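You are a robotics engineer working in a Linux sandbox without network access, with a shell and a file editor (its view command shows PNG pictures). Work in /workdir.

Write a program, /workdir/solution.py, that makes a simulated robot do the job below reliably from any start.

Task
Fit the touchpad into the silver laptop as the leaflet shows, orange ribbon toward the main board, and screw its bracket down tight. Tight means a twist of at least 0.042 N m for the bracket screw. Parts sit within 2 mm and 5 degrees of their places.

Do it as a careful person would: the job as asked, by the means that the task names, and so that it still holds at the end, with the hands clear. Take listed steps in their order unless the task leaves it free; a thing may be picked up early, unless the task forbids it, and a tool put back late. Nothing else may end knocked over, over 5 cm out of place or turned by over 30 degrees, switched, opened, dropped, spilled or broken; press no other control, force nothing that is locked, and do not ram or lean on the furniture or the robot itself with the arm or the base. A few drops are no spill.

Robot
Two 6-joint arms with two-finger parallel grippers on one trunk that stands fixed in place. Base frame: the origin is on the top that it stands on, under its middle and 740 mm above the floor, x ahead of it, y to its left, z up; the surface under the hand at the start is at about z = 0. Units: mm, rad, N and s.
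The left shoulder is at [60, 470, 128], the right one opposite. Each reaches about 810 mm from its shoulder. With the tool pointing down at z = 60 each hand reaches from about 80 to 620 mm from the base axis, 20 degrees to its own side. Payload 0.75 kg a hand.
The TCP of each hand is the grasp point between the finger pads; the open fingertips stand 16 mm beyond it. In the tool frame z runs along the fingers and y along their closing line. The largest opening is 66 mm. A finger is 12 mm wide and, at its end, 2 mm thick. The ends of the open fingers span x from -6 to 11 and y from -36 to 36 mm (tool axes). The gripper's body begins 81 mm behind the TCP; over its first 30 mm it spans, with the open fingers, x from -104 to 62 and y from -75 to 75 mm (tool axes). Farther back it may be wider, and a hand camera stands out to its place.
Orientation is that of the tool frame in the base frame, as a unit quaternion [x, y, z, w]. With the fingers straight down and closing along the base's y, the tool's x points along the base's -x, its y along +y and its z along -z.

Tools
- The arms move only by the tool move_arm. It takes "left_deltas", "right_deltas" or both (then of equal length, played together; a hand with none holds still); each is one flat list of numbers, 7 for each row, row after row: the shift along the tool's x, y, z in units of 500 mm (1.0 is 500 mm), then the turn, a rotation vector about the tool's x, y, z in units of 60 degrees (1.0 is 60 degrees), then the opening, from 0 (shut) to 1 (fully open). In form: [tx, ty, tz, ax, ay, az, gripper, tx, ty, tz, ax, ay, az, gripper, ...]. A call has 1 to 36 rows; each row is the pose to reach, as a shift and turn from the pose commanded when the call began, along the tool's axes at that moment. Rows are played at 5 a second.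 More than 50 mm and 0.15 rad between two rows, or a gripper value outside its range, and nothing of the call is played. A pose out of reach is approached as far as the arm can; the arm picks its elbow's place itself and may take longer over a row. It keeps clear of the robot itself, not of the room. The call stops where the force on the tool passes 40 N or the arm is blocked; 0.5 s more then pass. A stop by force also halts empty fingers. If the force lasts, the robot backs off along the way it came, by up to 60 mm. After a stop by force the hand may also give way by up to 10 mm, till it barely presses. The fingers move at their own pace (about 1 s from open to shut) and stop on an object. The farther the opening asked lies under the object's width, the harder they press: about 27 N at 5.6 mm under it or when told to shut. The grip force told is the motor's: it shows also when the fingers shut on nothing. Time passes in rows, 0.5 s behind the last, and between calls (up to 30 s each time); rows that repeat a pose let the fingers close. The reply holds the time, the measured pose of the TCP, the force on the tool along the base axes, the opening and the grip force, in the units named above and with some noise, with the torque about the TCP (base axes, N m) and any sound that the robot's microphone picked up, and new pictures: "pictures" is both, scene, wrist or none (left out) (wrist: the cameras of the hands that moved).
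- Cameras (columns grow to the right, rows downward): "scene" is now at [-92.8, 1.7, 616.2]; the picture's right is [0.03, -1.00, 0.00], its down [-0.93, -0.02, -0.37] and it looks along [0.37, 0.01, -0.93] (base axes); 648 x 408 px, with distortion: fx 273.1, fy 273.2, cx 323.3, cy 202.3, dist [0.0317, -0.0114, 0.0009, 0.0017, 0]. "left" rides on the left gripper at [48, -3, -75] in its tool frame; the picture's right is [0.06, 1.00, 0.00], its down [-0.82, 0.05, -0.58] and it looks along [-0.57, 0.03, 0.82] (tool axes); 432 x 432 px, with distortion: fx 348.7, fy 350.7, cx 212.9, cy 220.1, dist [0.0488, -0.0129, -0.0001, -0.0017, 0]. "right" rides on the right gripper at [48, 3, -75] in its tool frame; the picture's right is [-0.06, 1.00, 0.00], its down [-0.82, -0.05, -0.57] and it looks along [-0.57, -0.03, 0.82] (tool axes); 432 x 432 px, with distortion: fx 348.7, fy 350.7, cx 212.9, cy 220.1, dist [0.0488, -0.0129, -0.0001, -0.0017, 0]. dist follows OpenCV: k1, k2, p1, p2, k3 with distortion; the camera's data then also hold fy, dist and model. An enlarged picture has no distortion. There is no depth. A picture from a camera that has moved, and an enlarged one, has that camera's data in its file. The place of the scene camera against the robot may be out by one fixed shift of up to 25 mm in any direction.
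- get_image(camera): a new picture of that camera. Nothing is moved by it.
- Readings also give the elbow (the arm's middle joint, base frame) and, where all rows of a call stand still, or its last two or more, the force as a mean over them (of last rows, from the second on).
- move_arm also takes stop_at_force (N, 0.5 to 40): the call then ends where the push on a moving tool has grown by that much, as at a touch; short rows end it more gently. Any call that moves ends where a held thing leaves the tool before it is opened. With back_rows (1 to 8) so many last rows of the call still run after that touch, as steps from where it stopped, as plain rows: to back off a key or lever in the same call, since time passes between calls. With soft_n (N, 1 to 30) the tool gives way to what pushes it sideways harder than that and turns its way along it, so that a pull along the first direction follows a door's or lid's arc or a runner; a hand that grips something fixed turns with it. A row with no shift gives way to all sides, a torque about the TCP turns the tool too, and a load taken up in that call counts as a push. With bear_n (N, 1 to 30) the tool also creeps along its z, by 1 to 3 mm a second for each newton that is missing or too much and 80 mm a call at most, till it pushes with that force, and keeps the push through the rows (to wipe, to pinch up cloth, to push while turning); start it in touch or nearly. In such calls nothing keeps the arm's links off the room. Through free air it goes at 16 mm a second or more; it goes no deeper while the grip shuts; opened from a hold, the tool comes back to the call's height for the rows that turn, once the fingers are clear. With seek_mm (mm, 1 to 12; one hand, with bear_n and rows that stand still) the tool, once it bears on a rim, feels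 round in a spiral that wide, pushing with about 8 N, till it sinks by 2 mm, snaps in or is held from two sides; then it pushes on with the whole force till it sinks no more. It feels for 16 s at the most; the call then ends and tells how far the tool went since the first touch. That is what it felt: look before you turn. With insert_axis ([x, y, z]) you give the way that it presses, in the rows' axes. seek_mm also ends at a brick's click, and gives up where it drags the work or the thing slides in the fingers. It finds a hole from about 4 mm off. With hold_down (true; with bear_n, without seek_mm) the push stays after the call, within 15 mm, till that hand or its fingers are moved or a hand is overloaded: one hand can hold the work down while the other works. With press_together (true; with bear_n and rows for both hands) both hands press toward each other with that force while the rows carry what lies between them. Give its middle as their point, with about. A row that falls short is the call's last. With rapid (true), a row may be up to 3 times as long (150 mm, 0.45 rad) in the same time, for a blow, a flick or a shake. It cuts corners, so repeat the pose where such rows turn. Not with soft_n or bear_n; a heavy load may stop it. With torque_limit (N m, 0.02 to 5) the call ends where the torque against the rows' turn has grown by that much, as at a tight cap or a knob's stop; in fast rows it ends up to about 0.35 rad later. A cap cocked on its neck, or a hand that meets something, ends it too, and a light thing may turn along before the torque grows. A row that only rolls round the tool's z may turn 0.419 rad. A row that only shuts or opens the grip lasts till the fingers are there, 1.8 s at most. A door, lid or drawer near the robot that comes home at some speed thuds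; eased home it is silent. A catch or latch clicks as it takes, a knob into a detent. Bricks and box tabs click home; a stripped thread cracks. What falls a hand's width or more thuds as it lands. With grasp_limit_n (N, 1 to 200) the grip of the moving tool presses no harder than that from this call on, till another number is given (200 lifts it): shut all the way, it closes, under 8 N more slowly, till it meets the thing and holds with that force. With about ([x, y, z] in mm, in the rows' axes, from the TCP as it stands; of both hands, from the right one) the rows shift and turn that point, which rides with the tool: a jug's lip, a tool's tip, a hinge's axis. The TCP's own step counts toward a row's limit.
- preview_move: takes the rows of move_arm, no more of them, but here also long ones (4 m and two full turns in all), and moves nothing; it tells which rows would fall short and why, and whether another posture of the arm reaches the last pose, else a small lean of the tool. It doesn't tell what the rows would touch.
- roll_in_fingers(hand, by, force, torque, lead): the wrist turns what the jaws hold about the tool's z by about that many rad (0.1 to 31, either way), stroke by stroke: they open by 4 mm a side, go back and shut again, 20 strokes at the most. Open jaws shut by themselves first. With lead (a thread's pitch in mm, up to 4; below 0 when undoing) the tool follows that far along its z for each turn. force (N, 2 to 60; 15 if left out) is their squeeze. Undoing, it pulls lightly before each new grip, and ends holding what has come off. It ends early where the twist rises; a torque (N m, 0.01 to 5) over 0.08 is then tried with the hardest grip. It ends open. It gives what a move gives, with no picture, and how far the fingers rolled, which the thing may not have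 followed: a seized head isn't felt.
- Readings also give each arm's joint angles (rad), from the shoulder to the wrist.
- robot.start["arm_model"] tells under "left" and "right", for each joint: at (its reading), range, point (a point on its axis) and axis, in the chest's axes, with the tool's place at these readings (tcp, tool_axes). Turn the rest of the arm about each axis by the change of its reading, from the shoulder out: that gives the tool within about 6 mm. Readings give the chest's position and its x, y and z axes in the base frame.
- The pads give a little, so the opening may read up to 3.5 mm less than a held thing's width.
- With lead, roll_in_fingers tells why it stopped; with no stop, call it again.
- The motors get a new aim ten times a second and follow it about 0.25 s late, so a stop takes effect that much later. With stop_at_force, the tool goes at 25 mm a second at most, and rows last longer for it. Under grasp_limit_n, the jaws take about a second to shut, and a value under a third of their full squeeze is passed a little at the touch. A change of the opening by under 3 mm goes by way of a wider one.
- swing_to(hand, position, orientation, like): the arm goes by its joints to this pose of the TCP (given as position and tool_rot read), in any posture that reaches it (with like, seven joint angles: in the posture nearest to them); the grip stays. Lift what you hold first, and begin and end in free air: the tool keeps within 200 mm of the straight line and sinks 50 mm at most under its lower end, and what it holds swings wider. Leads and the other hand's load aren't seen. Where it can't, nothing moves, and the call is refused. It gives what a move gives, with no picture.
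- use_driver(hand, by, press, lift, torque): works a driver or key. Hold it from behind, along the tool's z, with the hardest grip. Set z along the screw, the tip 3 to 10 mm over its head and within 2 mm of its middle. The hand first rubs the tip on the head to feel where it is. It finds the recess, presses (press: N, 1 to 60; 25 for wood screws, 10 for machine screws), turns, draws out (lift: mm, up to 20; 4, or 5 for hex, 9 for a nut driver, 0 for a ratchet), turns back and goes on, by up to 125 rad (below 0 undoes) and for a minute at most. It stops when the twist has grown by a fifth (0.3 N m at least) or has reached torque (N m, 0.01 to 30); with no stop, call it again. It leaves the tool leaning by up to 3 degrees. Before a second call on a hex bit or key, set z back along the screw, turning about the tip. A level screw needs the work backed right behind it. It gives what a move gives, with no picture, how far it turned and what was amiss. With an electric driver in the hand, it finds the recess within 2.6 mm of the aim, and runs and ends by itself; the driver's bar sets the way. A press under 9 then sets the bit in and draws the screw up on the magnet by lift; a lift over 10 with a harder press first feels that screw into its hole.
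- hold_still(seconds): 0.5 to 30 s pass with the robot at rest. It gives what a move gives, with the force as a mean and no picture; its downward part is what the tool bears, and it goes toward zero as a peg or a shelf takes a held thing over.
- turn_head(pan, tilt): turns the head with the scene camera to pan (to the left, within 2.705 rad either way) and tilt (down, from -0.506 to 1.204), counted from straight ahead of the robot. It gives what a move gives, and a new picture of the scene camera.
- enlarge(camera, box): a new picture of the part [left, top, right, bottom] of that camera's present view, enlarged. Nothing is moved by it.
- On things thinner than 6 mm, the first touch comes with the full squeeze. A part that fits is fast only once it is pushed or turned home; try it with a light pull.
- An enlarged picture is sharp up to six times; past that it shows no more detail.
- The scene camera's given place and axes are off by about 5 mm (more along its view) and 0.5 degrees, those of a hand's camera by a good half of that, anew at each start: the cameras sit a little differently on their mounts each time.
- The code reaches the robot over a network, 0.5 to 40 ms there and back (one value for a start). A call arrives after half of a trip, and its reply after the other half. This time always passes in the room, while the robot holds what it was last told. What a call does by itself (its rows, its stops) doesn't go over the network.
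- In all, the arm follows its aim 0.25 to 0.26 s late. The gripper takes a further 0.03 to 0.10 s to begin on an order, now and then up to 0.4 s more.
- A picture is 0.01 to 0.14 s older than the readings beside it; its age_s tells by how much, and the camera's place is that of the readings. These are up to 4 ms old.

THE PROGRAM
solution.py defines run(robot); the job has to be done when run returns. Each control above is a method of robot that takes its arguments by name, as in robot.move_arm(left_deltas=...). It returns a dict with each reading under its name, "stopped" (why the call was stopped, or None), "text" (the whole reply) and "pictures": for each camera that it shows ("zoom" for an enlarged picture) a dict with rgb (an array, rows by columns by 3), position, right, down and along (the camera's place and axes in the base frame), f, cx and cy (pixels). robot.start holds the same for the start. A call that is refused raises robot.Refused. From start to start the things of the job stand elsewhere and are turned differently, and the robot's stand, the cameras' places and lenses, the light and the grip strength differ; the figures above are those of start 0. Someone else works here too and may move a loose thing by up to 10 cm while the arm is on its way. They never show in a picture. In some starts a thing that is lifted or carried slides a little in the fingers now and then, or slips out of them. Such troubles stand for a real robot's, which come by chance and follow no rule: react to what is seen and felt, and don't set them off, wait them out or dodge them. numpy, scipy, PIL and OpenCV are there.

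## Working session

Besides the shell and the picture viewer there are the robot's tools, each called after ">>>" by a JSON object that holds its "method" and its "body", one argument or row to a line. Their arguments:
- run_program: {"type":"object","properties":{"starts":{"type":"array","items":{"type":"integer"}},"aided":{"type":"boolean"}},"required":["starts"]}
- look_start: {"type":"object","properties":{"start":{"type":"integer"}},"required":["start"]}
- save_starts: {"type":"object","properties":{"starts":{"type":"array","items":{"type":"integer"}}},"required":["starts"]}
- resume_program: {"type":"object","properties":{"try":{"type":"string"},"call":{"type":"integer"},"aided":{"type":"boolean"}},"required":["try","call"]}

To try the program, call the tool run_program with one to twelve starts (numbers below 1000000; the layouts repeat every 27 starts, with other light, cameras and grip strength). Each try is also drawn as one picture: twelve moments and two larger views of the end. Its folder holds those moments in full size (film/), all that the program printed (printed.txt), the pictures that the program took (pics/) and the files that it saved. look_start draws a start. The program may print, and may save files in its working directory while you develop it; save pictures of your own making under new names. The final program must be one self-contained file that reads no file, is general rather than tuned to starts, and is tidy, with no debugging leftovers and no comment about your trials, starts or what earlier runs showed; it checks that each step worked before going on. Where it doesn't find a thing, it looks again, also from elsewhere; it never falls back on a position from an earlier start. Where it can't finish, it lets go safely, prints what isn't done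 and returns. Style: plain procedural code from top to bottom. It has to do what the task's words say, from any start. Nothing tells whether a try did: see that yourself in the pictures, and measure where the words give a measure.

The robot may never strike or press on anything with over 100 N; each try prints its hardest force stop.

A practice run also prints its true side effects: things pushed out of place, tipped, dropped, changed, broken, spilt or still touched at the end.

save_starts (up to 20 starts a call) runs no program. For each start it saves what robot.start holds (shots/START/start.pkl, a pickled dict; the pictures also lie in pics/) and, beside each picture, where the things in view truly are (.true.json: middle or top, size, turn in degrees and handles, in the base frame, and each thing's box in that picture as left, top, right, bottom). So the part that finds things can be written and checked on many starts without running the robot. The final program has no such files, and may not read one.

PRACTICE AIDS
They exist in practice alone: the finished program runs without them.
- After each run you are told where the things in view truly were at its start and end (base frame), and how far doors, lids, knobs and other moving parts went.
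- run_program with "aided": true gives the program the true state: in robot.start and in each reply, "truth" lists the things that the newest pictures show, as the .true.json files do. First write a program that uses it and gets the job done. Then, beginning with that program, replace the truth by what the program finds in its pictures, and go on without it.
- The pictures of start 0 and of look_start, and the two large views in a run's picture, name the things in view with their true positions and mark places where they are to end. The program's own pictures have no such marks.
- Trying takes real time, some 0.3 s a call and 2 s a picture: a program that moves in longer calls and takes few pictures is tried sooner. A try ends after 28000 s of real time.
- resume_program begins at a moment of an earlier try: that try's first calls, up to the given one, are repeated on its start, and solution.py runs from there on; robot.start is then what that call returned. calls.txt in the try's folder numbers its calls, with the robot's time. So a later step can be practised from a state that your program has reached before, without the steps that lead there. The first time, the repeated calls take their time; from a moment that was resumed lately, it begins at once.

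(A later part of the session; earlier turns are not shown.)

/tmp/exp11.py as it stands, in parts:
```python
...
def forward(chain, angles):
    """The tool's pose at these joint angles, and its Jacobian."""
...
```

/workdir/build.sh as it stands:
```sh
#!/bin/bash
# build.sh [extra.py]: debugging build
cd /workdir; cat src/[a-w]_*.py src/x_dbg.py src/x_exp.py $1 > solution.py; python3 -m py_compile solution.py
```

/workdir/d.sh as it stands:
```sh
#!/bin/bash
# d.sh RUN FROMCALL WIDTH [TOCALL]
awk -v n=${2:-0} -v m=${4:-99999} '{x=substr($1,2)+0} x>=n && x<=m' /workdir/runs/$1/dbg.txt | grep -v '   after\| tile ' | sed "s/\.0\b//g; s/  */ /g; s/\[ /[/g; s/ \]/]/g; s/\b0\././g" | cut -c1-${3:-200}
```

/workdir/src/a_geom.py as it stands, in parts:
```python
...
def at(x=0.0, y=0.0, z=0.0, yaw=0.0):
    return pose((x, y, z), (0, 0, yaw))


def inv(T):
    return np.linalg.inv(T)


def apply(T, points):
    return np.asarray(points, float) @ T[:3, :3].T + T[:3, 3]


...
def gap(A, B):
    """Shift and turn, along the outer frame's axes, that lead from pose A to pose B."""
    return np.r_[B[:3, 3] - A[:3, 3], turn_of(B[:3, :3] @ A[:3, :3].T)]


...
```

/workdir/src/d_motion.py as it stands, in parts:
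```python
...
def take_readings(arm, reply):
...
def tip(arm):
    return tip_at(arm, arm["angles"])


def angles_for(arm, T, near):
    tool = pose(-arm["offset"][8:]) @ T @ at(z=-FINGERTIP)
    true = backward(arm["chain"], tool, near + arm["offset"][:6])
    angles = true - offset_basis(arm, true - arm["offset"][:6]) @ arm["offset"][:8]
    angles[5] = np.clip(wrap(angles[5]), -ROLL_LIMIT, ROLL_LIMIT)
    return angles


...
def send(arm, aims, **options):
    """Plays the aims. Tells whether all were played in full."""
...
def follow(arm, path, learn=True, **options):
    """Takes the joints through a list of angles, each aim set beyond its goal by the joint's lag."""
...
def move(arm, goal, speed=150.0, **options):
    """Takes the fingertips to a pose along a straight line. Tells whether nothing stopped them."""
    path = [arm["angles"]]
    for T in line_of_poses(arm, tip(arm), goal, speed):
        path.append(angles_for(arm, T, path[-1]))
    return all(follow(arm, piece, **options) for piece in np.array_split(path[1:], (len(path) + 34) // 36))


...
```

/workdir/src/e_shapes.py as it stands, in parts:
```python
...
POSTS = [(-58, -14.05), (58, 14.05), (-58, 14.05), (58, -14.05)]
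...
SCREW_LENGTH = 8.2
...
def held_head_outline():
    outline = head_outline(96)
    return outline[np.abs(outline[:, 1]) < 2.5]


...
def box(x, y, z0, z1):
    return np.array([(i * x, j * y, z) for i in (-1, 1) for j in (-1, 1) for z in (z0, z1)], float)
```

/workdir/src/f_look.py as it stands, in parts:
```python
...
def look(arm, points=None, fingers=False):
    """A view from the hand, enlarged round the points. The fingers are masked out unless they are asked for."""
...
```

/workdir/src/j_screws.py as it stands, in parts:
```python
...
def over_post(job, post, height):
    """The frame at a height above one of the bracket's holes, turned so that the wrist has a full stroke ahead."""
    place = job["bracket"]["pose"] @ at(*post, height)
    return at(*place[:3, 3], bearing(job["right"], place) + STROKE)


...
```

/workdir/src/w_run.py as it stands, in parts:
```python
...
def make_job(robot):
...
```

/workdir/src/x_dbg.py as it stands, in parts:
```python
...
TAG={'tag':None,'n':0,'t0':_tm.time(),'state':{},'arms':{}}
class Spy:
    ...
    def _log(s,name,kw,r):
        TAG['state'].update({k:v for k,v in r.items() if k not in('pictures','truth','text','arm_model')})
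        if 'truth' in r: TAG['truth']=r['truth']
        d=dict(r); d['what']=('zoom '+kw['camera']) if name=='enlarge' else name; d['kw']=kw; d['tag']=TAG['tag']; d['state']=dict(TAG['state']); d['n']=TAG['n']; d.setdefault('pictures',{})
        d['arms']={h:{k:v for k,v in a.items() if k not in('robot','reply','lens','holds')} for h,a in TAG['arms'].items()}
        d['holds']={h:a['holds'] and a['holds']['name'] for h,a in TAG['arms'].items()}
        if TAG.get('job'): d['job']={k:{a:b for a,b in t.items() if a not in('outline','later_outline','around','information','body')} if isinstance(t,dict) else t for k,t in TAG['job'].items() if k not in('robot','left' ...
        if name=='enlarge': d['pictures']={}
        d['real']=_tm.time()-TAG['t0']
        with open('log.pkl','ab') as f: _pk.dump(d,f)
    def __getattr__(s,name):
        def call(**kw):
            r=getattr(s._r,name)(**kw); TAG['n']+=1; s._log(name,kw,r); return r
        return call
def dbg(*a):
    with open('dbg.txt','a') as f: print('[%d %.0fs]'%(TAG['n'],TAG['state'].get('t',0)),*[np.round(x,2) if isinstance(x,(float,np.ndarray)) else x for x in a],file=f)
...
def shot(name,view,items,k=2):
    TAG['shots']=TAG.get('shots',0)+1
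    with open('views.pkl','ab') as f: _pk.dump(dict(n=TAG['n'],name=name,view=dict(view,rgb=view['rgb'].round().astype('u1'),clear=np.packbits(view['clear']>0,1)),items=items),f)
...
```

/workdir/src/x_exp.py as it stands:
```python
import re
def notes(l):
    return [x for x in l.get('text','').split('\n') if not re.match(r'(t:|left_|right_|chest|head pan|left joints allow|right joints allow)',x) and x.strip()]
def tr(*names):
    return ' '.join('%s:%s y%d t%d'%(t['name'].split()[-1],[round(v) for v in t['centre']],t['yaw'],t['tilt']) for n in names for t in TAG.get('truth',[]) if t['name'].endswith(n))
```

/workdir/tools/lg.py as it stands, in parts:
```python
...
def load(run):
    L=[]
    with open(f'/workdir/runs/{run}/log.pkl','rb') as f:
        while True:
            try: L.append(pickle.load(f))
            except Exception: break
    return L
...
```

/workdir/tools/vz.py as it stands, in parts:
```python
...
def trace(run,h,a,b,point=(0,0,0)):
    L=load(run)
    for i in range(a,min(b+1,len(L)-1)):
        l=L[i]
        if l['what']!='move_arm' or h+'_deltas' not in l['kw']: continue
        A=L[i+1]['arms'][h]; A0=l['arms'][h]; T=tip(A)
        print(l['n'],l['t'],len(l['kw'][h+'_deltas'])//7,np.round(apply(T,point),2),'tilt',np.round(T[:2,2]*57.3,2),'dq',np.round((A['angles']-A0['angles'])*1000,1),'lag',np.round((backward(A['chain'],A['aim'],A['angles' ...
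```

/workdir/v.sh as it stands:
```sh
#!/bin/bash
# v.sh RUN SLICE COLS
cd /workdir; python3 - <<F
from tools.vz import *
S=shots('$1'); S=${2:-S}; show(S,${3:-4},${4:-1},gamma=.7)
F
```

```bash
cd /workdir; python3 - <<E
from tools.vz import *
trace('028_start0','right',138,194)
E
./v.sh 028_start0 '[s for s in S if s["n"] in (137,138,179,180,197,198,259,260,281,282)]' 5 1
```

```text
139 133.8 1 [116.45  93.89  21.67] tilt [-0.49 -0.09] dq [  2.4  -5.1   9.9  -0.  -11.6   2.4] lag [-4.  -5.2 -1.4 10.6 -9.5] m [ -0.3   3.5 -16.   10.7   9.8   1.8  10.6   1.5]
140 134.7 1 [118.75  95.91  21.85] tilt [-0.56  0.28] dq [-4.4  4.9 -9.8  2.  -1.3 -2. ] lag [-2.4 -3.4  4.4  8.6 -6.8] m [ -2.3   1.9 -10.3   5.9   6.4   1.   10.6   1.5]
141 135.4 1 [118.67  96.46  21.76] tilt [-0.55  0.42] dq [ 0.3  0.   0.2  0.1 -2.8  0.1] lag [ 0.3 -7.9  6.9 10.5 -5.3] m [ -1.8   1.5 -10.    6.1   6.1   1.2  10.6   1.5]
142 136.1 1 [118.22  95.47  22.24] tilt [-0.68  0.14] dq [-0.1  0.2 -1.9  1.6  7.  -0.1] lag [  0.4 -17.7  12.5   8.9 -14.4] m [ -1.7   1.6 -10.    6.1   6.1   1.2  10.6   1.5]
143 137.5 4 [119.34  97.11  18.86] tilt [-0.4   0.71] dq [ -0.3  -0.1  11.7  -3.5 -22.1   1.7] lag [ 3.   0.1  7.8  6.  -4.4] m [ -1.6   1.6 -10.3   6.4   7.2   2.1  10.6   1.5]
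144 138.4 2 [118.81  97.1   18.94] tilt [-0.52  0.68] dq [ 0.1  0.4 -1.1  2.1  1.4 -1.6] lag [ -1.8 -19.2   0.8   8.5  -2.6] m [ -1.6   1.6 -10.3   6.4   7.2   2.1  10.6   1.5]
145 139.1 1 [118.25  95.27  19.8 ] tilt [-0.69  0.15] dq [-0.1  0.2 -3.4  1.7 12.7 -0.1] lag [ 0.8 -9.8 -0.6  8.9 -4.3] m [ -1.6   1.6 -10.3   6.4   7.2   2.1  10.6   1.5]
146 139.8 1 [118.05  97.22  21.  ] tilt [-0.71  0.64] dq [ 0.2 -0.3 -3.5  1.6 -4.6 -0. ] lag [ -1.1 -19.    5.3   9.   -4.1] m [ -1.5   1.7 -10.3   6.4   6.    3.   10.6   1.5]
147 140.6 1 [118.06  95.84  18.13] tilt [-0.72  0.55] dq [ -0.3  -3.4  16.   -0.  -11.1  -2. ] lag [ -3.1 -19.    0.5  10.6   3.5] m [ -1.5   1.7 -10.8   6.7   6.4   2.7  10.6   1.5]
148 141.3 1 [118.1   95.53  21.84] tilt [-0.83  0.35] dq [ -0.7  -0.2 -12.1   1.4  15.9  -1. ] lag [-1.7 -0.7 -2.7  9.1 -0.7] m [ -1.5   1.7 -11.    6.8   4.8   1.5  10.6   1.5]
149 142.7 4 [119.21  96.73  19.46] tilt [-0.51  0.72] dq [  0.1   0.7   6.8  -4.8 -14.6   1.3] lag [ 3.8  3.9  1.8  4.  -0.1] m [ -1.5   1.7 -10.2   7.5   3.8   2.2  10.6   1.5]
150 143.4 1 [118.86  96.63  21.06] tilt [-0.64  0.54] dq [-0.1  2.1 -9.3  1.9 10.8 -0.1] lag [ -1.4 -21.3   6.7   8.7  -8.4] m [ -1.5   1.7 -10.2   7.5   3.8   2.2  10.6   1.5]
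151 144.1 1 [118.54  96.64  20.66] tilt [-0.71  0.57] dq [ 0.  -0.3  1.9  1.4 -2.  -0. ] lag [  1.1 -20.9   9.    9.2  -3. ] m [ -1.5   1.7 -10.2   7.5   3.8   2.2  10.6   1.5]
152 144.9 1 [118.44  96.74  20.66] tilt [-0.72  0.58] dq [ 0.2  0.1 -0.2  0.1 -0.2  0. ] lag [ -0.2 -22.9  12.2  10.5  -4.8] m [ -1.3   1.8 -10.7   7.8   4.3   2.6  10.6   1.5]
153 145.6 1 [118.44  96.74  20.76] tilt [-0.71  0.59] dq [ 0.  -0.2 -0.  -0.   0.1 -0. ] lag [ -0.7 -23.8  13.7  10.6  -5. ] m [ -1.3   1.8 -11.3   8.1   5.1   3.   10.6   1.5]
154 146.3 1 [118.24  95.64  19.55] tilt [-0.74  0.39] dq [ 0.1 -1.1  6.   0.1 -1.5  0. ] lag [ -0.8 -23.5   8.7  10.5  -3.4] m [ -1.3   1.8 -11.8   8.4   5.8   3.5  10.6   1.5]
155 147.1 1 [118.23  95.61  19.65] tilt [-0.74  0.41] dq [ 0.  -0.7  0.9 -0.  -0.7  0. ] lag [ -1.1 -24.4   9.3  10.6  -4.3] m [ -1.3   1.8 -12.2   8.6   5.7   3.4  10.6   1.5]
156 147.8 1 [118.09  96.19  22.84] tilt [-0.84  0.24] dq [ -0.1   4.5 -19.3   1.3  18.1  -0.1] lag [-1.  -5.2  9.3  9.3 -9.3] m [ -1.3   1.8 -12.6   8.8   5.7   3.4  10.6   1.5]
157 148.5 1 [118.18  96.25  22.07] tilt [-0.86  0.24] dq [-0.3  0.9  1.   0.4 -1.9 -0.1] lag [-2.  -3.1  7.7 10.1 -4.4] m [ -1.3   1.8 -12.9   8.6   7.    2.6  10.6   1.5]
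158 149.8 4 [119.29  96.96  18.35] tilt [-0.56  0.48] dq [  0.    1.8   9.1  -4.8 -15.7   2.3] lag [ 4.2 -4.5 15.3  3.7 -8. ] m [ -1.3   1.8 -12.7   8.7   7.    2.6  10.6   1.5]
159 150.8 2 [118.63  95.52  19.04] tilt [-0.71  0.06] dq [ 0.2  0.1 -2.6  1.7 10.1  1.9] lag [ -1.5 -24.    0.6   8.8  -6.6] m [ -1.3   1.8 -12.7   8.7   7.    2.6  10.6   1.5]
160 151.5 1 [118.74  95.37  18.32] tilt [-0.68  0.23] dq [-0.2 -3.7  9.4 -0.1 -8.8 -0. ] lag [  1.5 -22.9   1.3  10.6   2.5] m [ -1.3   1.8 -12.7   8.7   7.    2.6  10.6   1.5]
161 152.2 1 [118.74  95.1   18.32] tilt [-0.68  0.23] dq [-0.1 -1.5  2.8 -0.  -1.4 -0. ] lag [  1.9 -26.7   6.2  10.6  -2.7] m [ -1.1   1.9 -12.9   8.9   5.8   2.   10.6   1.5]
162 153.0 1 [118.65  95.11  18.42] tilt [-0.68  0.24] dq [ 0.2 -0.2  0.   0.1  0.1  0. ] lag [  2.1 -28.4   5.4  10.5  -4.2] m [ -0.9   2.  -13.6   9.2   5.5   1.9  10.6   1.5]
163 153.7 1 [117.82  94.05  19.09] tilt [-0.74 -0.07] dq [ 1.1 -0.4 -1.6  0.3  7.4 -0.1] lag [  1.2 -29.    6.6  10.2 -11.5] m [ -0.7   2.  -14.2   9.5   5.5   1.9  10.6   1.5]
164 154.4 1 [118.11  95.09  21.82] tilt [-0.71  0.11] dq [-0.2 -0.  -9.1 -0.2  5.9 -0.3] lag [ -1.5 -25.6   6.2  10.8 -11.8] m [ -0.7   2.  -14.9   9.8   5.5   1.9  10.6   1.5]
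165 155.2 1 [118.23  96.32  21.94] tilt [-0.71  0.46] dq [-0.2 -0.5  0.5  0.7 -6.1  0.2] lag [-0.5 -2.1 -0.1  9.8 -0.9] m [ -0.7   2.  -15.    9.9   6.    1.6  10.6   1.5]
166 155.9 1 [117.78  96.05  22.25] tilt [-0.82  0.38] dq [ 0.   0.  -1.1  1.9  2.8 -0.1] lag [ -1.  -21.2  10.5   8.7  -8.5] m [ -0.7   2.  -14.4  10.2   5.3   2.   10.6   1.5]
167 156.6 1 [118.01  96.43  21.86] tilt [-0.81  0.49] dq [-0.3  0.2  1.   0.1 -3.2  0.7] lag [-3.2 -3.3  5.3 10.5 -3.1] m [ -0.7   2.  -14.4  10.2   5.8   2.3  10.6   1.5]
168 157.4 1 [117.67  95.52  20.94] tilt [-0.95  0.29] dq [-0.4 -0.1  3.4  2.   0.5 -0.6] lag [ -2.4 -25.4   7.3   8.6  -6. ] m [ -0.8   2.1 -14.3  10.3   5.8   2.3  10.6   1.5]
169 158.1 1 [117.67  95.51  21.07] tilt [-0.95  0.31] dq [-0.  -0.5  0.5  0.  -0.3 -0. ] lag [ -3.9 -20.7   1.7  10.6  -5.3] m [ -0.8   2.1 -14.4  10.4   5.7   2.2  10.6   1.5]
170 158.8 1 [118.78  95.41  21.26] tilt [-0.95  0.33] dq [-2.  -0.3 -0.1  0.   0.1 -2. ] lag [ -2.3 -16.3   1.7  10.6  -5.6] m [ -1.1   2.3 -14.4  10.4   5.4   2.4  10.6   1.5]
171 159.6 1 [118.99  96.48  21.  ] tilt [-0.93  0.61] dq [-0.3  0.5  0.   0.4 -5.3 -0.1] lag [  2.5 -12.3   1.2  10.2  -0.2] m [ -1.1   2.3 -14.4  10.4   5.2   2.5  10.6   1.5]
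172 160.9 4 [117.9   96.73  19.86] tilt [-0.55  0.56] dq [ 4.5  1.4  1.1 -6.8 -2.6  3.2] lag [ 3.   0.4  9.   3.7 -5.3] m [ -0.8   2.4 -14.4  10.4   5.    2.6  10.6   1.5]
173 161.6 1 [117.03  96.49  22.03] tilt [-0.68  0.36] dq [ 0.8  0.8 -8.8  1.8 11.7 -1.3] lag [ -1.6 -26.8   7.8   8.8 -10.4] m [ -0.8   2.4 -14.4  10.4   5.    2.6  10.6   1.5]
174 162.4 1 [118.43  95.78  21.95] tilt [-0.75  0.25] dq [-3.  -0.4  1.1  0.9  1.4  0.3] lag [ -2.5 -18.3   8.6   9.6  -5.8] m [ -0.8   2.4 -14.4  10.4   5.    2.6  10.6   1.5]
175 163.7 4 [117.85  96.8   19.93] tilt [-0.3   0.38] dq [ 4.1  2.8  1.5 -7.6 -7.5  1. ] lag [  1.1  -2.8  15.5   8.5 -10.9] m [ -0.7   2.3 -14.4  10.4   5.1   2.7  10.6   1.5]
176 164.5 1 [117.48  97.11  24.45] tilt [-0.35  0.3 ] dq [  0.4   0.1 -15.4   0.7  16.8   0. ] lag [ -1.1 -26.1  14.6   9.8 -15.8] m [ -0.7   2.3 -14.4  10.4   5.1   2.7  10.6   1.5]
177 165.3 1 [117.58  95.72  24.41] tilt [-0.33 -0.08] dq [-0.   0.1 -0.2 -1.2  6.5 -0.3] lag [ -3.9 -31.9   2.7   8.9  -0.5] m [ -0.7   2.3 -14.4  10.4   5.1   2.7  10.6   1.5]
178 166.0 1 [117.71  95.73  24.8 ] tilt [-0.35 -0.05] dq [-0.4 -0.6 -0.1  0.4  0.3 -0.1] lag [ -3.8 -33.1   3.4   9.6  -0. ] m [ -0.8   2.4 -15.7  10.9   5.1   2.7  10.5   1.5]
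181 166.8 1 [117.04  96.37  24.51] tilt [-0.5   0.13] dq [ 2.3 -5.9 10.2  1.1 -8.8  3.1] lag [  0.7 -28.6  18.8   9.4 -16.7] m [ -0.9   2.5 -16.7  11.3   5.1   2.7  10.5   1.5]
182 167.6 1 [118.13  97.47  25.01] tilt [-0.6   0.18] dq [ -2.3   5.7 -12.5   1.8   6.1  -2.9] lag [ -2.4  -4.8  13.8   8.7 -11.6] m [ -1.1   2.4 -16.8  11.3   7.    3.6  10.5   1.5]
183 168.3 1 [117.71  96.93  20.2 ] tilt [-0.7  0.2] dq [ -0.1  -0.1  16.4   1.9 -16.3  -0. ] lag [  0.4 -34.3  18.6   8.6 -10.4] m [ -0.9   2.3 -16.7  11.4   8.8   2.7  10.5   1.5]
184 169.0 1 [117.41  96.23  20.21] tilt [-0.71  0.17] dq [ 0.4 -3.3  6.2  0.  -2.3 -0.2] lag [ -2.6 -31.4  12.3  10.5  -4.9] m [ -0.9   2.3 -17.6  11.9  10.    3.3  10.5   1.5]
185 169.8 1 [117.51  95.89  20.31] tilt [-0.73  0.15] dq [-0.4 -1.5  2.5  0.3 -0.7 -1.7] lag [ -3.3 -31.6  12.1  10.2  -5.8] m [ -0.9   2.3 -17.9  12.    9.9   3.2  10.5   1.5]
186 170.5 1 [118.49  95.08  20.69] tilt [-0.72  0.03] dq [-1.8 -1.6  1.8 -0.3  1.9 -1.2] lag [ -0.9 -30.7   6.9  10.8  -8.3] m [ -0.9   2.3 -18.2  12.1   9.7   3.1  10.5   1.5]
187 171.2 1 [118.38  95.09  21.2 ] tilt [-0.79  0.02] dq [-0.2  0.  -1.7  1.1  2.   0.3] lag [ 3.1 -9.   4.3  9.4 -8.5] m [ -0.9   2.3 -18.2  12.1   9.7   3.1  10.5   1.5]
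188 171.9 1 [118.38  95.45  21.32] tilt [-0.78  0.1 ] dq [ 0.1  0.2 -0.8  0.  -0.8  0. ] lag [ 3.1 -4.6  2.2 10.5 -6.4] m [ -0.6   2.5 -18.2  12.1   9.3   3.4  10.5   1.5]
189 172.7 1 [118.28  95.54  21.32] tilt [-0.78  0.12] dq [ 0.2  0.1 -0.2  0.1 -0.2  0. ] lag [ 3.2 -4.7  2.4 10.4 -7. ] m [ -0.4   2.6 -17.9  12.3   8.7   3.7  10.5   1.5]
190 173.4 1 [118.28  95.63  21.33] tilt [-0.78  0.14] dq [ 0.   0.1 -0.2  0.  -0.2  0. ] lag [ 3.4 -4.6  2.3 10.5 -7. ] m [ -0.2   2.7 -17.8  12.4   8.4   3.9  10.5   1.5]
191 174.1 1 [118.4   97.09  23.55] tilt [-0.74  0.44] dq [ 0.1  0.1 -7.7 -0.   2.2  0. ] lag [ 3.5 -7.3  9.8 10.5 -9.4] m [ -0.1   2.7 -17.6  12.4   8.1   4.   10.5   1.5]
192 174.9 1 [118.09  96.5   22.33] tilt [-0.76  0.2 ] dq [ 0.5  2.5 -0.7 -0.1  2.5  0.9] lag [  3.1  -6.   16.5  10.6 -10.4] m [  0.    2.8 -17.6  12.4   8.8   3.7  10.5   1.5]
193 176.4 5 [117.49  96.08  18.38] tilt [-0.29  0.13] dq [  4.1   0.2  12.9  -8.4 -13.1   4.8] lag [  2.3  -9.7  17.2   9.1 -14.6] m [  0.1   2.8 -17.8  12.4   9.4   4.1  10.5   1.5]
194 181.9 19 [117.06  94.03  16.45] tilt [-0.34 -0.39] dq [   0.3    0.9    4.9    0.3    3.5 5691.9] lag [  2.  -10.6  12.5   9.3 -18.1] m [  0.1   2.8 -17.8  12.4   9.4   4.1  10.5   1.5]
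```

View /tmp/a.png

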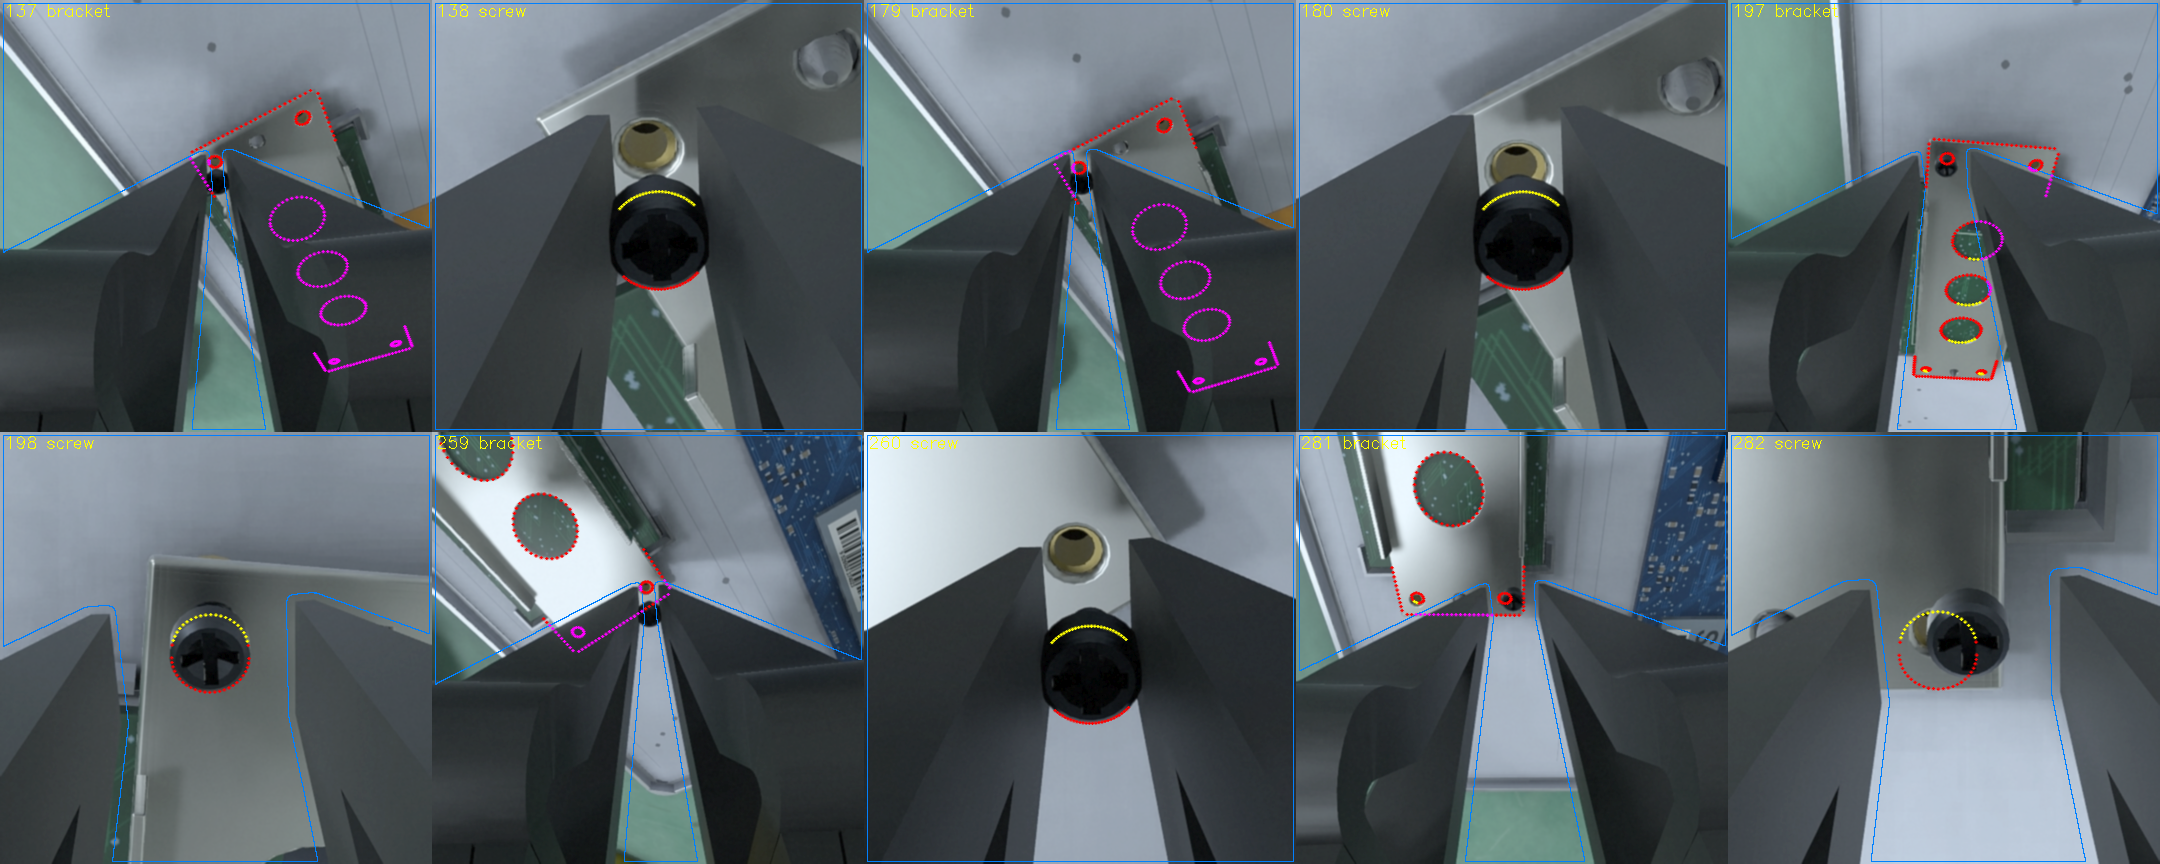

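```bash
cd /workdir; cat > tools/resume.py <<'E'
import sys,base64,zlib
sys.path.insert(0,'/workdir')
from tools.lg import *
L=load(sys.argv[1]); n=int(sys.argv[2])
i=[k for k,l in enumerate(L) if l['n']==n][-1]
nx=L[min(i+1,len(L)-1)]
st=L[0].get('first') or {k:v for k,v in L[0].items() if k not in('truth','arms','state','holds')}
st=dict(st,pictures={c:dict(p,rgb=np.zeros(p['rgb'].shape,'u1')) for c,p in st['pictures'].items()})
outl={}
for l in L[:i+2]: outl.update(l.get('outl',{}))
blob=base64.b64encode(zlib.compress(pickle.dumps((st,nx['arms'],nx['holds'],nx['job'],L[i]['state'],outl)))).decode()
print(f'''
def resume(robot):
    import base64,zlib
    st,arms,holds,things,state,outl=_pk.loads(zlib.decompress(base64.b64decode("{blob}")))
    TAG['n']={n}; TAG['first']=st; TAG['state']=dict(state)
    robot=Spy(robot); robot.start=st
    job=make_job(robot); TAG['job']=job
    for k,t in things.items():
        if isinstance(t,dict) and k in job: job[k].update(t)
        else: job[k]=t
    for k,o in outl.items(): job[k]['outline']=o
    for h,a in arms.items():
        job[h].update(a,reply=dict(state,text='',stopped=None))
        job[h]['holds']=next((t for t in job.values() if isinstance(t,dict) and holds[h] and t.get('name')==holds[h]),None)
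    return job
''')
E
python3 - <<'E'
from tools.ed import *
sub('x_dbg.py',"        if name=='enlarge': d['pictures']={}\n","""        if name=='enlarge': d['pictures']={}
        if name=='start' and 'first' in TAG: d['first']=TAG['first']
        for k,t in (TAG.get('job') or {}).items():
            if isinstance(t,dict) and isinstance(t.get('outline'),np.ndarray) and TAG.setdefault('outl',{}).get(k) is not t['outline']:
                TAG['outl'][k]=t['outline']; d.setdefault('outl',{})[k]=t['outline']
""")
E
cat > rs.sh <<'E'
#!/bin/bash
# rs.sh RUN CALL exp.py : debug build that resumes
cd /workdir; python3 tools/resume.py $1 $2 > /tmp/res.py; cat $3 >> /tmp/res.py; ./build.sh /tmp/res.py
E
chmod +x rs.sh; mkdir -p exp; cat > exp/tap.py <<'E'
def run(robot):
    job=resume(robot); arm=job['right']; screw=job['screw']; br=job['bracket']
    br['outline']=br['later_outline']; screw['outline']=held_head_outline()
    post=POSTS[0]; end=screw['held']@at(z=-SCREW_LENGTH)
    def tap(dx,dy,push,pic=False):
        mouth=over_post(job,post,0); m2=over_post(job,(post[0]+dx,post[1]+dy),0)
        goal=m2@inv(end)
        move(arm,at(z=2)@goal,20)
        a=gap(mouth,tip(arm)@end)[:3]; f=arm['force']
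        move(arm,at(z=-push)@goal,10,learn=False)
        b=gap(mouth,tip(arm)@end)[:3]; g=arm['force']
        r=arm['robot'].hold_still(seconds=0.5); take_readings(arm,r)
        dbg('TAP',gap(mouth,m2)[:2],push,a,f[2],b,g[2],gap(mouth,tip(arm)@end)[:3],arm['force'][2])
        if pic:
            v=look(arm); shot('w',v,[(br['outline'],br['pose'])])
            v=look(arm, apply(tip(arm), box(12, 12, 0, 0)), fingers=True); shot('z',v,[(br['outline'],br['pose']),(screw['outline'],tip(arm)@screw['held'])])
        move(arm,at(z=2-b[2])@tip(arm),20,learn=False)
    for push in (2,3,4,5,6,8,3,4,5): tap(4,4,push,push in(3,8))
    for k in range(10): tap(0,0,4.5,True)
E
./rs.sh 028_start0 138 exp/tap.py
```

```text
(no output)
```

>>> {"method": "resume_program", "body": {
  "try": "028_start0",
  "call": 138,
  "aided": true
}}

```text
start 0: the program ran to its end; ended at 217 s after 102 calls; force stops 0; side effects: tp screw is still touched; picture: runs/029_start0/film.png
truly, at the start (base frame, mm): green touchpad middle [277.0, 342.0, 14.0], turned -103.0 degrees; touchpad bracket middle [190.0, 367.0, 16.0], turned -108.0 degrees; leaflet middle [497.0, 49.0, 133.0], turned -97.0 degrees; small screwdriver middle [325.0, -286.0, 76.0], turned -85.0 degrees; silver laptop middle [208.0, 30.0, 10.0], turned -90.0 degrees; screwdriver stand middle [324.0, -285.0, 23.0], turned -85.0 degrees; parts board middle [234.0, 354.0, 6.0], turned -106.0 degrees; duct tape middle [530.0, -390.0, 24.0], turned -90.0 degrees; screw rack middle [14.0, -237.0, 7.0], turned -77.0 degrees; mug middle [520.0, 430.0, 48.0], turned 60.0 degrees
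truly, at the end (base frame, mm): green touchpad middle [139.0, 29.0, 11.0], turned -90.0 degrees; touchpad bracket middle [139.0, 30.0, 18.0], turned -90.0 degrees; bracket screw middle [126.0, 90.0, 26.0], turned 64.0 degrees; silver laptop middle [208.0, 30.0, 10.0], turned -90.0 degrees; parts board middle [234.0, 354.0, 6.0], turned -106.0 degrees; mug middle [520.0, 430.0, 48.0], turned 60.0 degrees; screw rack middle [14.0, -237.0, 7.0], turned -77.0 degrees; leaflet middle [497.0, 49.0, 133.0], turned -97.0 degrees; screwdriver stand middle [324.0, -285.0, 23.0], turned -85.0 degrees; small screwdriver middle [325.0, -286.0, 76.0], turned -85.0 degrees
```

```bash
cd /workdir; ./d.sh 029_start0 0 170; ./v.sh 029_start0 '[s for s in S if s["name"]=="z"][1:]' 4 1
```

```text
[141 136s] TAP [4. -4.] 2 [3.97 -4.05 -1.05] -1.3 [3.77 -3.96 -1.32] -2.9 [3.52 -4.27 -.92] -2.6
[145 140s] TAP [4. -4.] 3 [3.42 -4.89 1.79] -3.1 [4.26 -2.6 -.05] 2.3 [4.27 -2.73 -.37] 2.8
[151 144s] TAP [4. -4.] 4 [3.55 -3.96 -.19] -1.1 [4.25 -3.6 -1.31] 4.5 [4.35 -3.51 -1.3] 6
[155 148s] TAP [4. -4.] 5 [4.32 -5.29 .68] -2 [4.53 -4.83 -1.45] 5.7 [4.54 -4.68 -1.46] 6.2
[159 153s] TAP [4. -4.] 6 [3.63 -5.44 .18] -3.3 [4.52 -2.14 -1.58] 8.2 [4.52 -2.05 -1.58] 6.3
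[163 157s] TAP [4. -4.] 8 [4.53 -4.13 1.76] -.5 [4.02 -1.88 -1.57] 11.2 [4.13 -1.63 -1.58] 10.4
[169 162s] TAP [4. -4.] 3 [3.65 -3.36 1.6] -.4 [4.3 -2.81 -1.38] 3.4 [4.3 -2.81 -1.37] 5.5
[175 166s] TAP [4. -4.] 4 [3.64 -4.41 1.49] -1.5 [3.58 -4.02 -.9] 2.9 [3.48 -4.14 -1.12] 2.4
[179 170s] TAP [4. -4.] 5 [3.45 -4.29 1.39] -.2 [4.51 -3.14 -1.28] 2.9 [4.51 -3.15 -1.47] 6
[183 175s] TAP [. .] 4.5 [-.07 -.04 3.24] -.9 [.14 -.34 -1.68] 4.6 [.24 -.25 -1.67] 5.1
[189 180s] TAP [. .] 4.5 [-.32 .05 3.12] -.6 [.33 .9 -1.66] 7.7 [.33 .99 -1.66] 8.4
[195 184s] TAP [. .] 4.5 [.39 .09 .11] -1 [.47 .19 -1.77] 7.3 [.47 .31 -1.77] 6.6
[201 189s] TAP [. .] 4.5 [.46 1.54 5.74] -1.2 [.19 1.13 -1.67] 9.8 [.29 1.34 -1.67] 9.5
[207 194s] TAP [. .] 4.5 [.04 .7 .95] -.7 [.07 1.02 -1.55] 8.3 [.06 1.12 -1.64] 8.8
[213 198s] TAP [. .] 4.5 [-.57 .37 2.73] -1 [.92 .28 -1.5] 4.1 [.91 .41 -1.49] 4.7
[219 203s] TAP [. .] 4.5 [.38 .16 2.61] -.5 [.73 .92 -1.46] 10.8 [.74 1.01 -1.47] 10.3
[225 207s] TAP [. .] 4.5 [.65 -.85 1.12] 2.4 [.75 -1.3 -1.52] 6.1 [.76 -.94 -1.51] 7.3
[231 212s] TAP [. .] 4.5 [-1.57 .56 .82] -1.9 [-.9 -.39 -3.56] 6.2 [-.89 -.34 -3.58] 6.1
[237 216s] TAP [. .] 4.5 [.98 -.73 .49] -.9 [.62 .3 -1.66] 11 [.62 .42 -1.68] 10.4
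```

View /tmp/a.png

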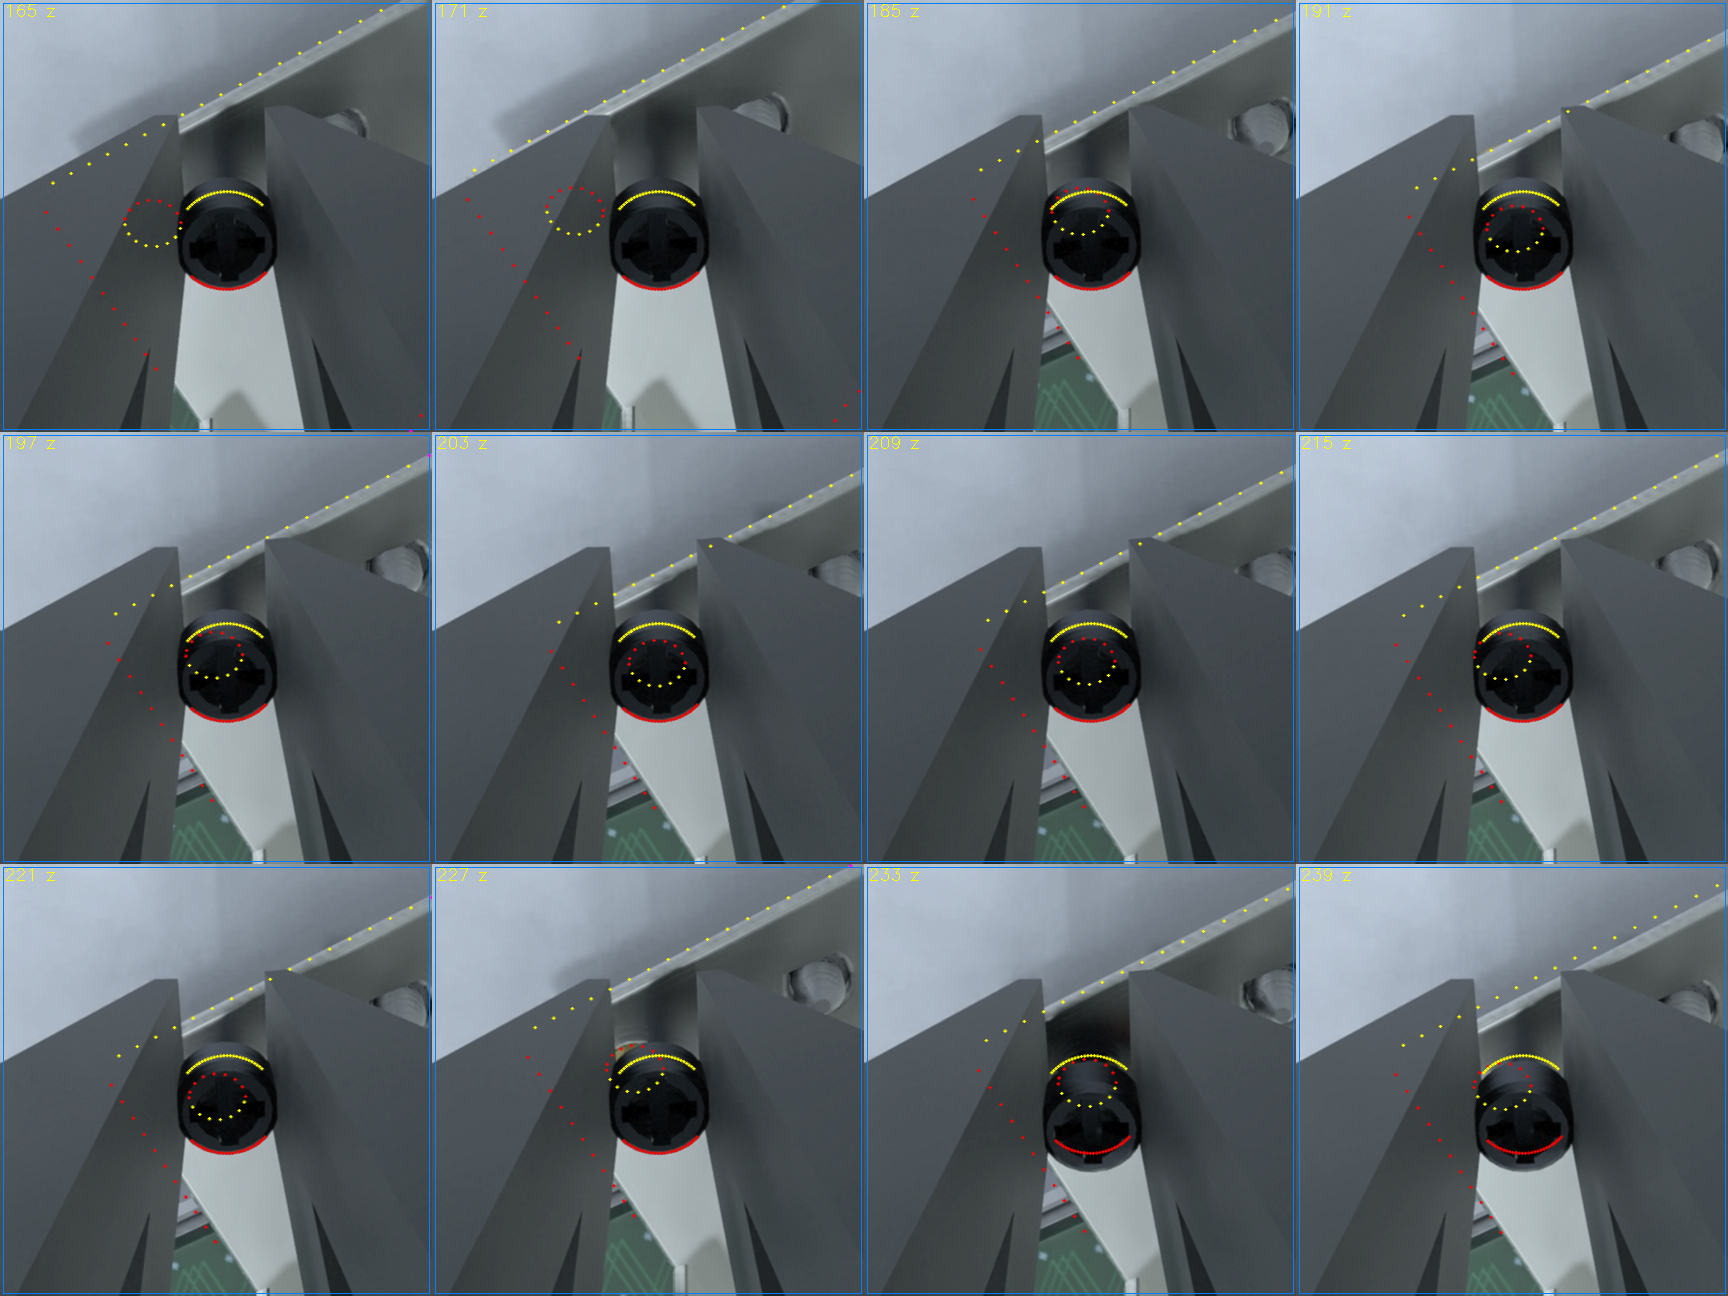

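```bash
cd /workdir; cat > exp/tap.py <<'E'
def run(robot):
    job=resume(robot); arm=job['right']; screw=job['screw']; br=job['bracket']
    br['outline']=br['later_outline']; screw['outline']=held_head_outline()
    post=POSTS[0]; end=screw['held']@at(z=-SCREW_LENGTH)
    m2=at(z=-1.4)@over_post(job,(post[0]+6,post[1]+6),0); goal=m2@inv(end)
    dbg(arm['lag']*1000)
    for name,zs,comp in (('plain',(14,14,14,8,2,-4,-10,-10),0),('comp',(2,4,4,2,0,-2,-4,-4.5),1),('slow',(14,14,14,12,10,8,6,4,2,0,-2,-4,-6,-8,-10,-10),0)):
        M=[]
        for k in range(12):
            path=np.array([angles_for(arm,at(z=z)@goal,arm['angles']) for z in zs])
            if comp: follow(arm,path,False)
            else: send(arm,[forward(arm['chain'],q+arm['lag'][:,0])[0] for q in path])
            M.append(np.r_[gap(m2,tip(arm)@end)[:3],arm['force'][2]])
        M=np.array(M); dbg(name,'\n',M.T,M.mean(0),M.std(0))
E
./rs.sh 028_start0 138 exp/tap.py
```

```text
(no output)
```

>>> {"method": "resume_program", "body": {
  "try": "028_start0",
  "call": 138
}}

```text
start 0: the program ran to its end; ended at 229 s after 36 calls; force stops 0; side effects: tp screw is still touched; picture: runs/030_start0/film.png
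truly, at the start (base frame, mm): green touchpad middle [277.0, 342.0, 14.0], turned -103.0 degrees; touchpad bracket middle [190.0, 367.0, 16.0], turned -108.0 degrees; leaflet middle [497.0, 49.0, 133.0], turned -97.0 degrees; small screwdriver middle [325.0, -286.0, 76.0], turned -85.0 degrees; silver laptop middle [208.0, 30.0, 10.0], turned -90.0 degrees; screwdriver stand middle [324.0, -285.0, 23.0], turned -85.0 degrees; parts board middle [234.0, 354.0, 6.0], turned -106.0 degrees; duct tape middle [530.0, -390.0, 24.0], turned -90.0 degrees; screw rack middle [14.0, -237.0, 7.0], turned -77.0 degrees; mug middle [520.0, 430.0, 48.0], turned 60.0 degrees
truly, at the end (base frame, mm): green touchpad middle [139.0, 30.0, 11.0], turned -90.0 degrees; touchpad bracket middle [139.0, 30.0, 18.0], turned -90.0 degrees; bracket screw middle [132.0, 85.0, 19.0], turned 65.0 degrees; silver laptop middle [208.0, 30.0, 10.0], turned -90.0 degrees; parts board middle [234.0, 354.0, 6.0], turned -106.0 degrees; mug middle [520.0, 430.0, 48.0], turned 60.0 degrees; screw rack middle [14.0, -237.0, 7.0], turned -77.0 degrees; leaflet middle [497.0, 49.0, 133.0], turned -97.0 degrees; screwdriver stand middle [324.0, -285.0, 23.0], turned -85.0 degrees; small screwdriver middle [325.0, -286.0, 76.0], turned -85.0 degrees
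```

```bash
cd /workdir; cat runs/030_start0/dbg.txt
```

```text
[138 133s] [[ -0.32   3.49]
 [-15.96  10.74]
 [  9.79   1.76]
 [ 10.56   1.46]
 [ -8.     1.  ]
 [ -0.26   1.58]]
[150 159s] plain 
 [[-0.75 -0.69 -0.3  -0.17  0.04 -0.19  0.04 -0.07  0.14  0.01  0.01  0.13]
 [ 3.85  3.66  2.49  2.93  3.39  1.62  3.2   2.46  3.63  2.59  2.12  3.  ]
 [-0.16 -0.04 -0.28 -0.13  0.35 -0.27  0.54 -0.27  0.44 -0.08 -0.36  0.45]
 [10.2   5.2   8.9   8.    2.8   9.3   2.7   6.6   4.    6.8   8.5   3.5 ]] [-0.15  2.91  0.01  6.38] [0.28 0.65 0.32 2.56]
[162 185s] comp 
 [[ 0.34  0.64 -0.1   0.54  0.15  0.55 -0.8  -0.39 -0.39 -0.01 -0.44 -0.6 ]
 [ 1.27  1.14  1.65  1.97  1.76  1.64  1.05  1.79  1.3   1.98 -0.02  1.52]
 [-0.28 -0.31 -0.49 -0.49  0.37 -0.38 -0.4  -0.51 -0.48 -0.49 -0.13 -0.39]
 [ 5.    4.8   9.8   7.7   3.2   9.9   9.1   8.    6.8   6.3   4.5   4.2 ]] [-0.04  1.42 -0.33  6.61] [0.47 0.52 0.24 2.2 ]
[174 230s] slow 
 [[-0.12 -0.12 -0.03 -0.04  0.07  0.17  0.09  0.2   0.09 -0.02  0.21  0.08]
 [ 2.57  2.29  2.24  1.85  2.08  2.4   2.33  2.93  2.08  1.63  2.66  1.54]
 [-0.46 -0.47 -0.44 -0.57 -0.57  0.25 -0.38 -0.15 -0.38 -0.39 -0.28 -0.39]
 [ 8.5   7.7   8.6   7.4   7.3   2.5   8.7   2.8   7.2   6.6   4.6   4.6 ]] [ 0.05  2.22 -0.35  6.37] [0.11 0.39 0.21 2.11]
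```

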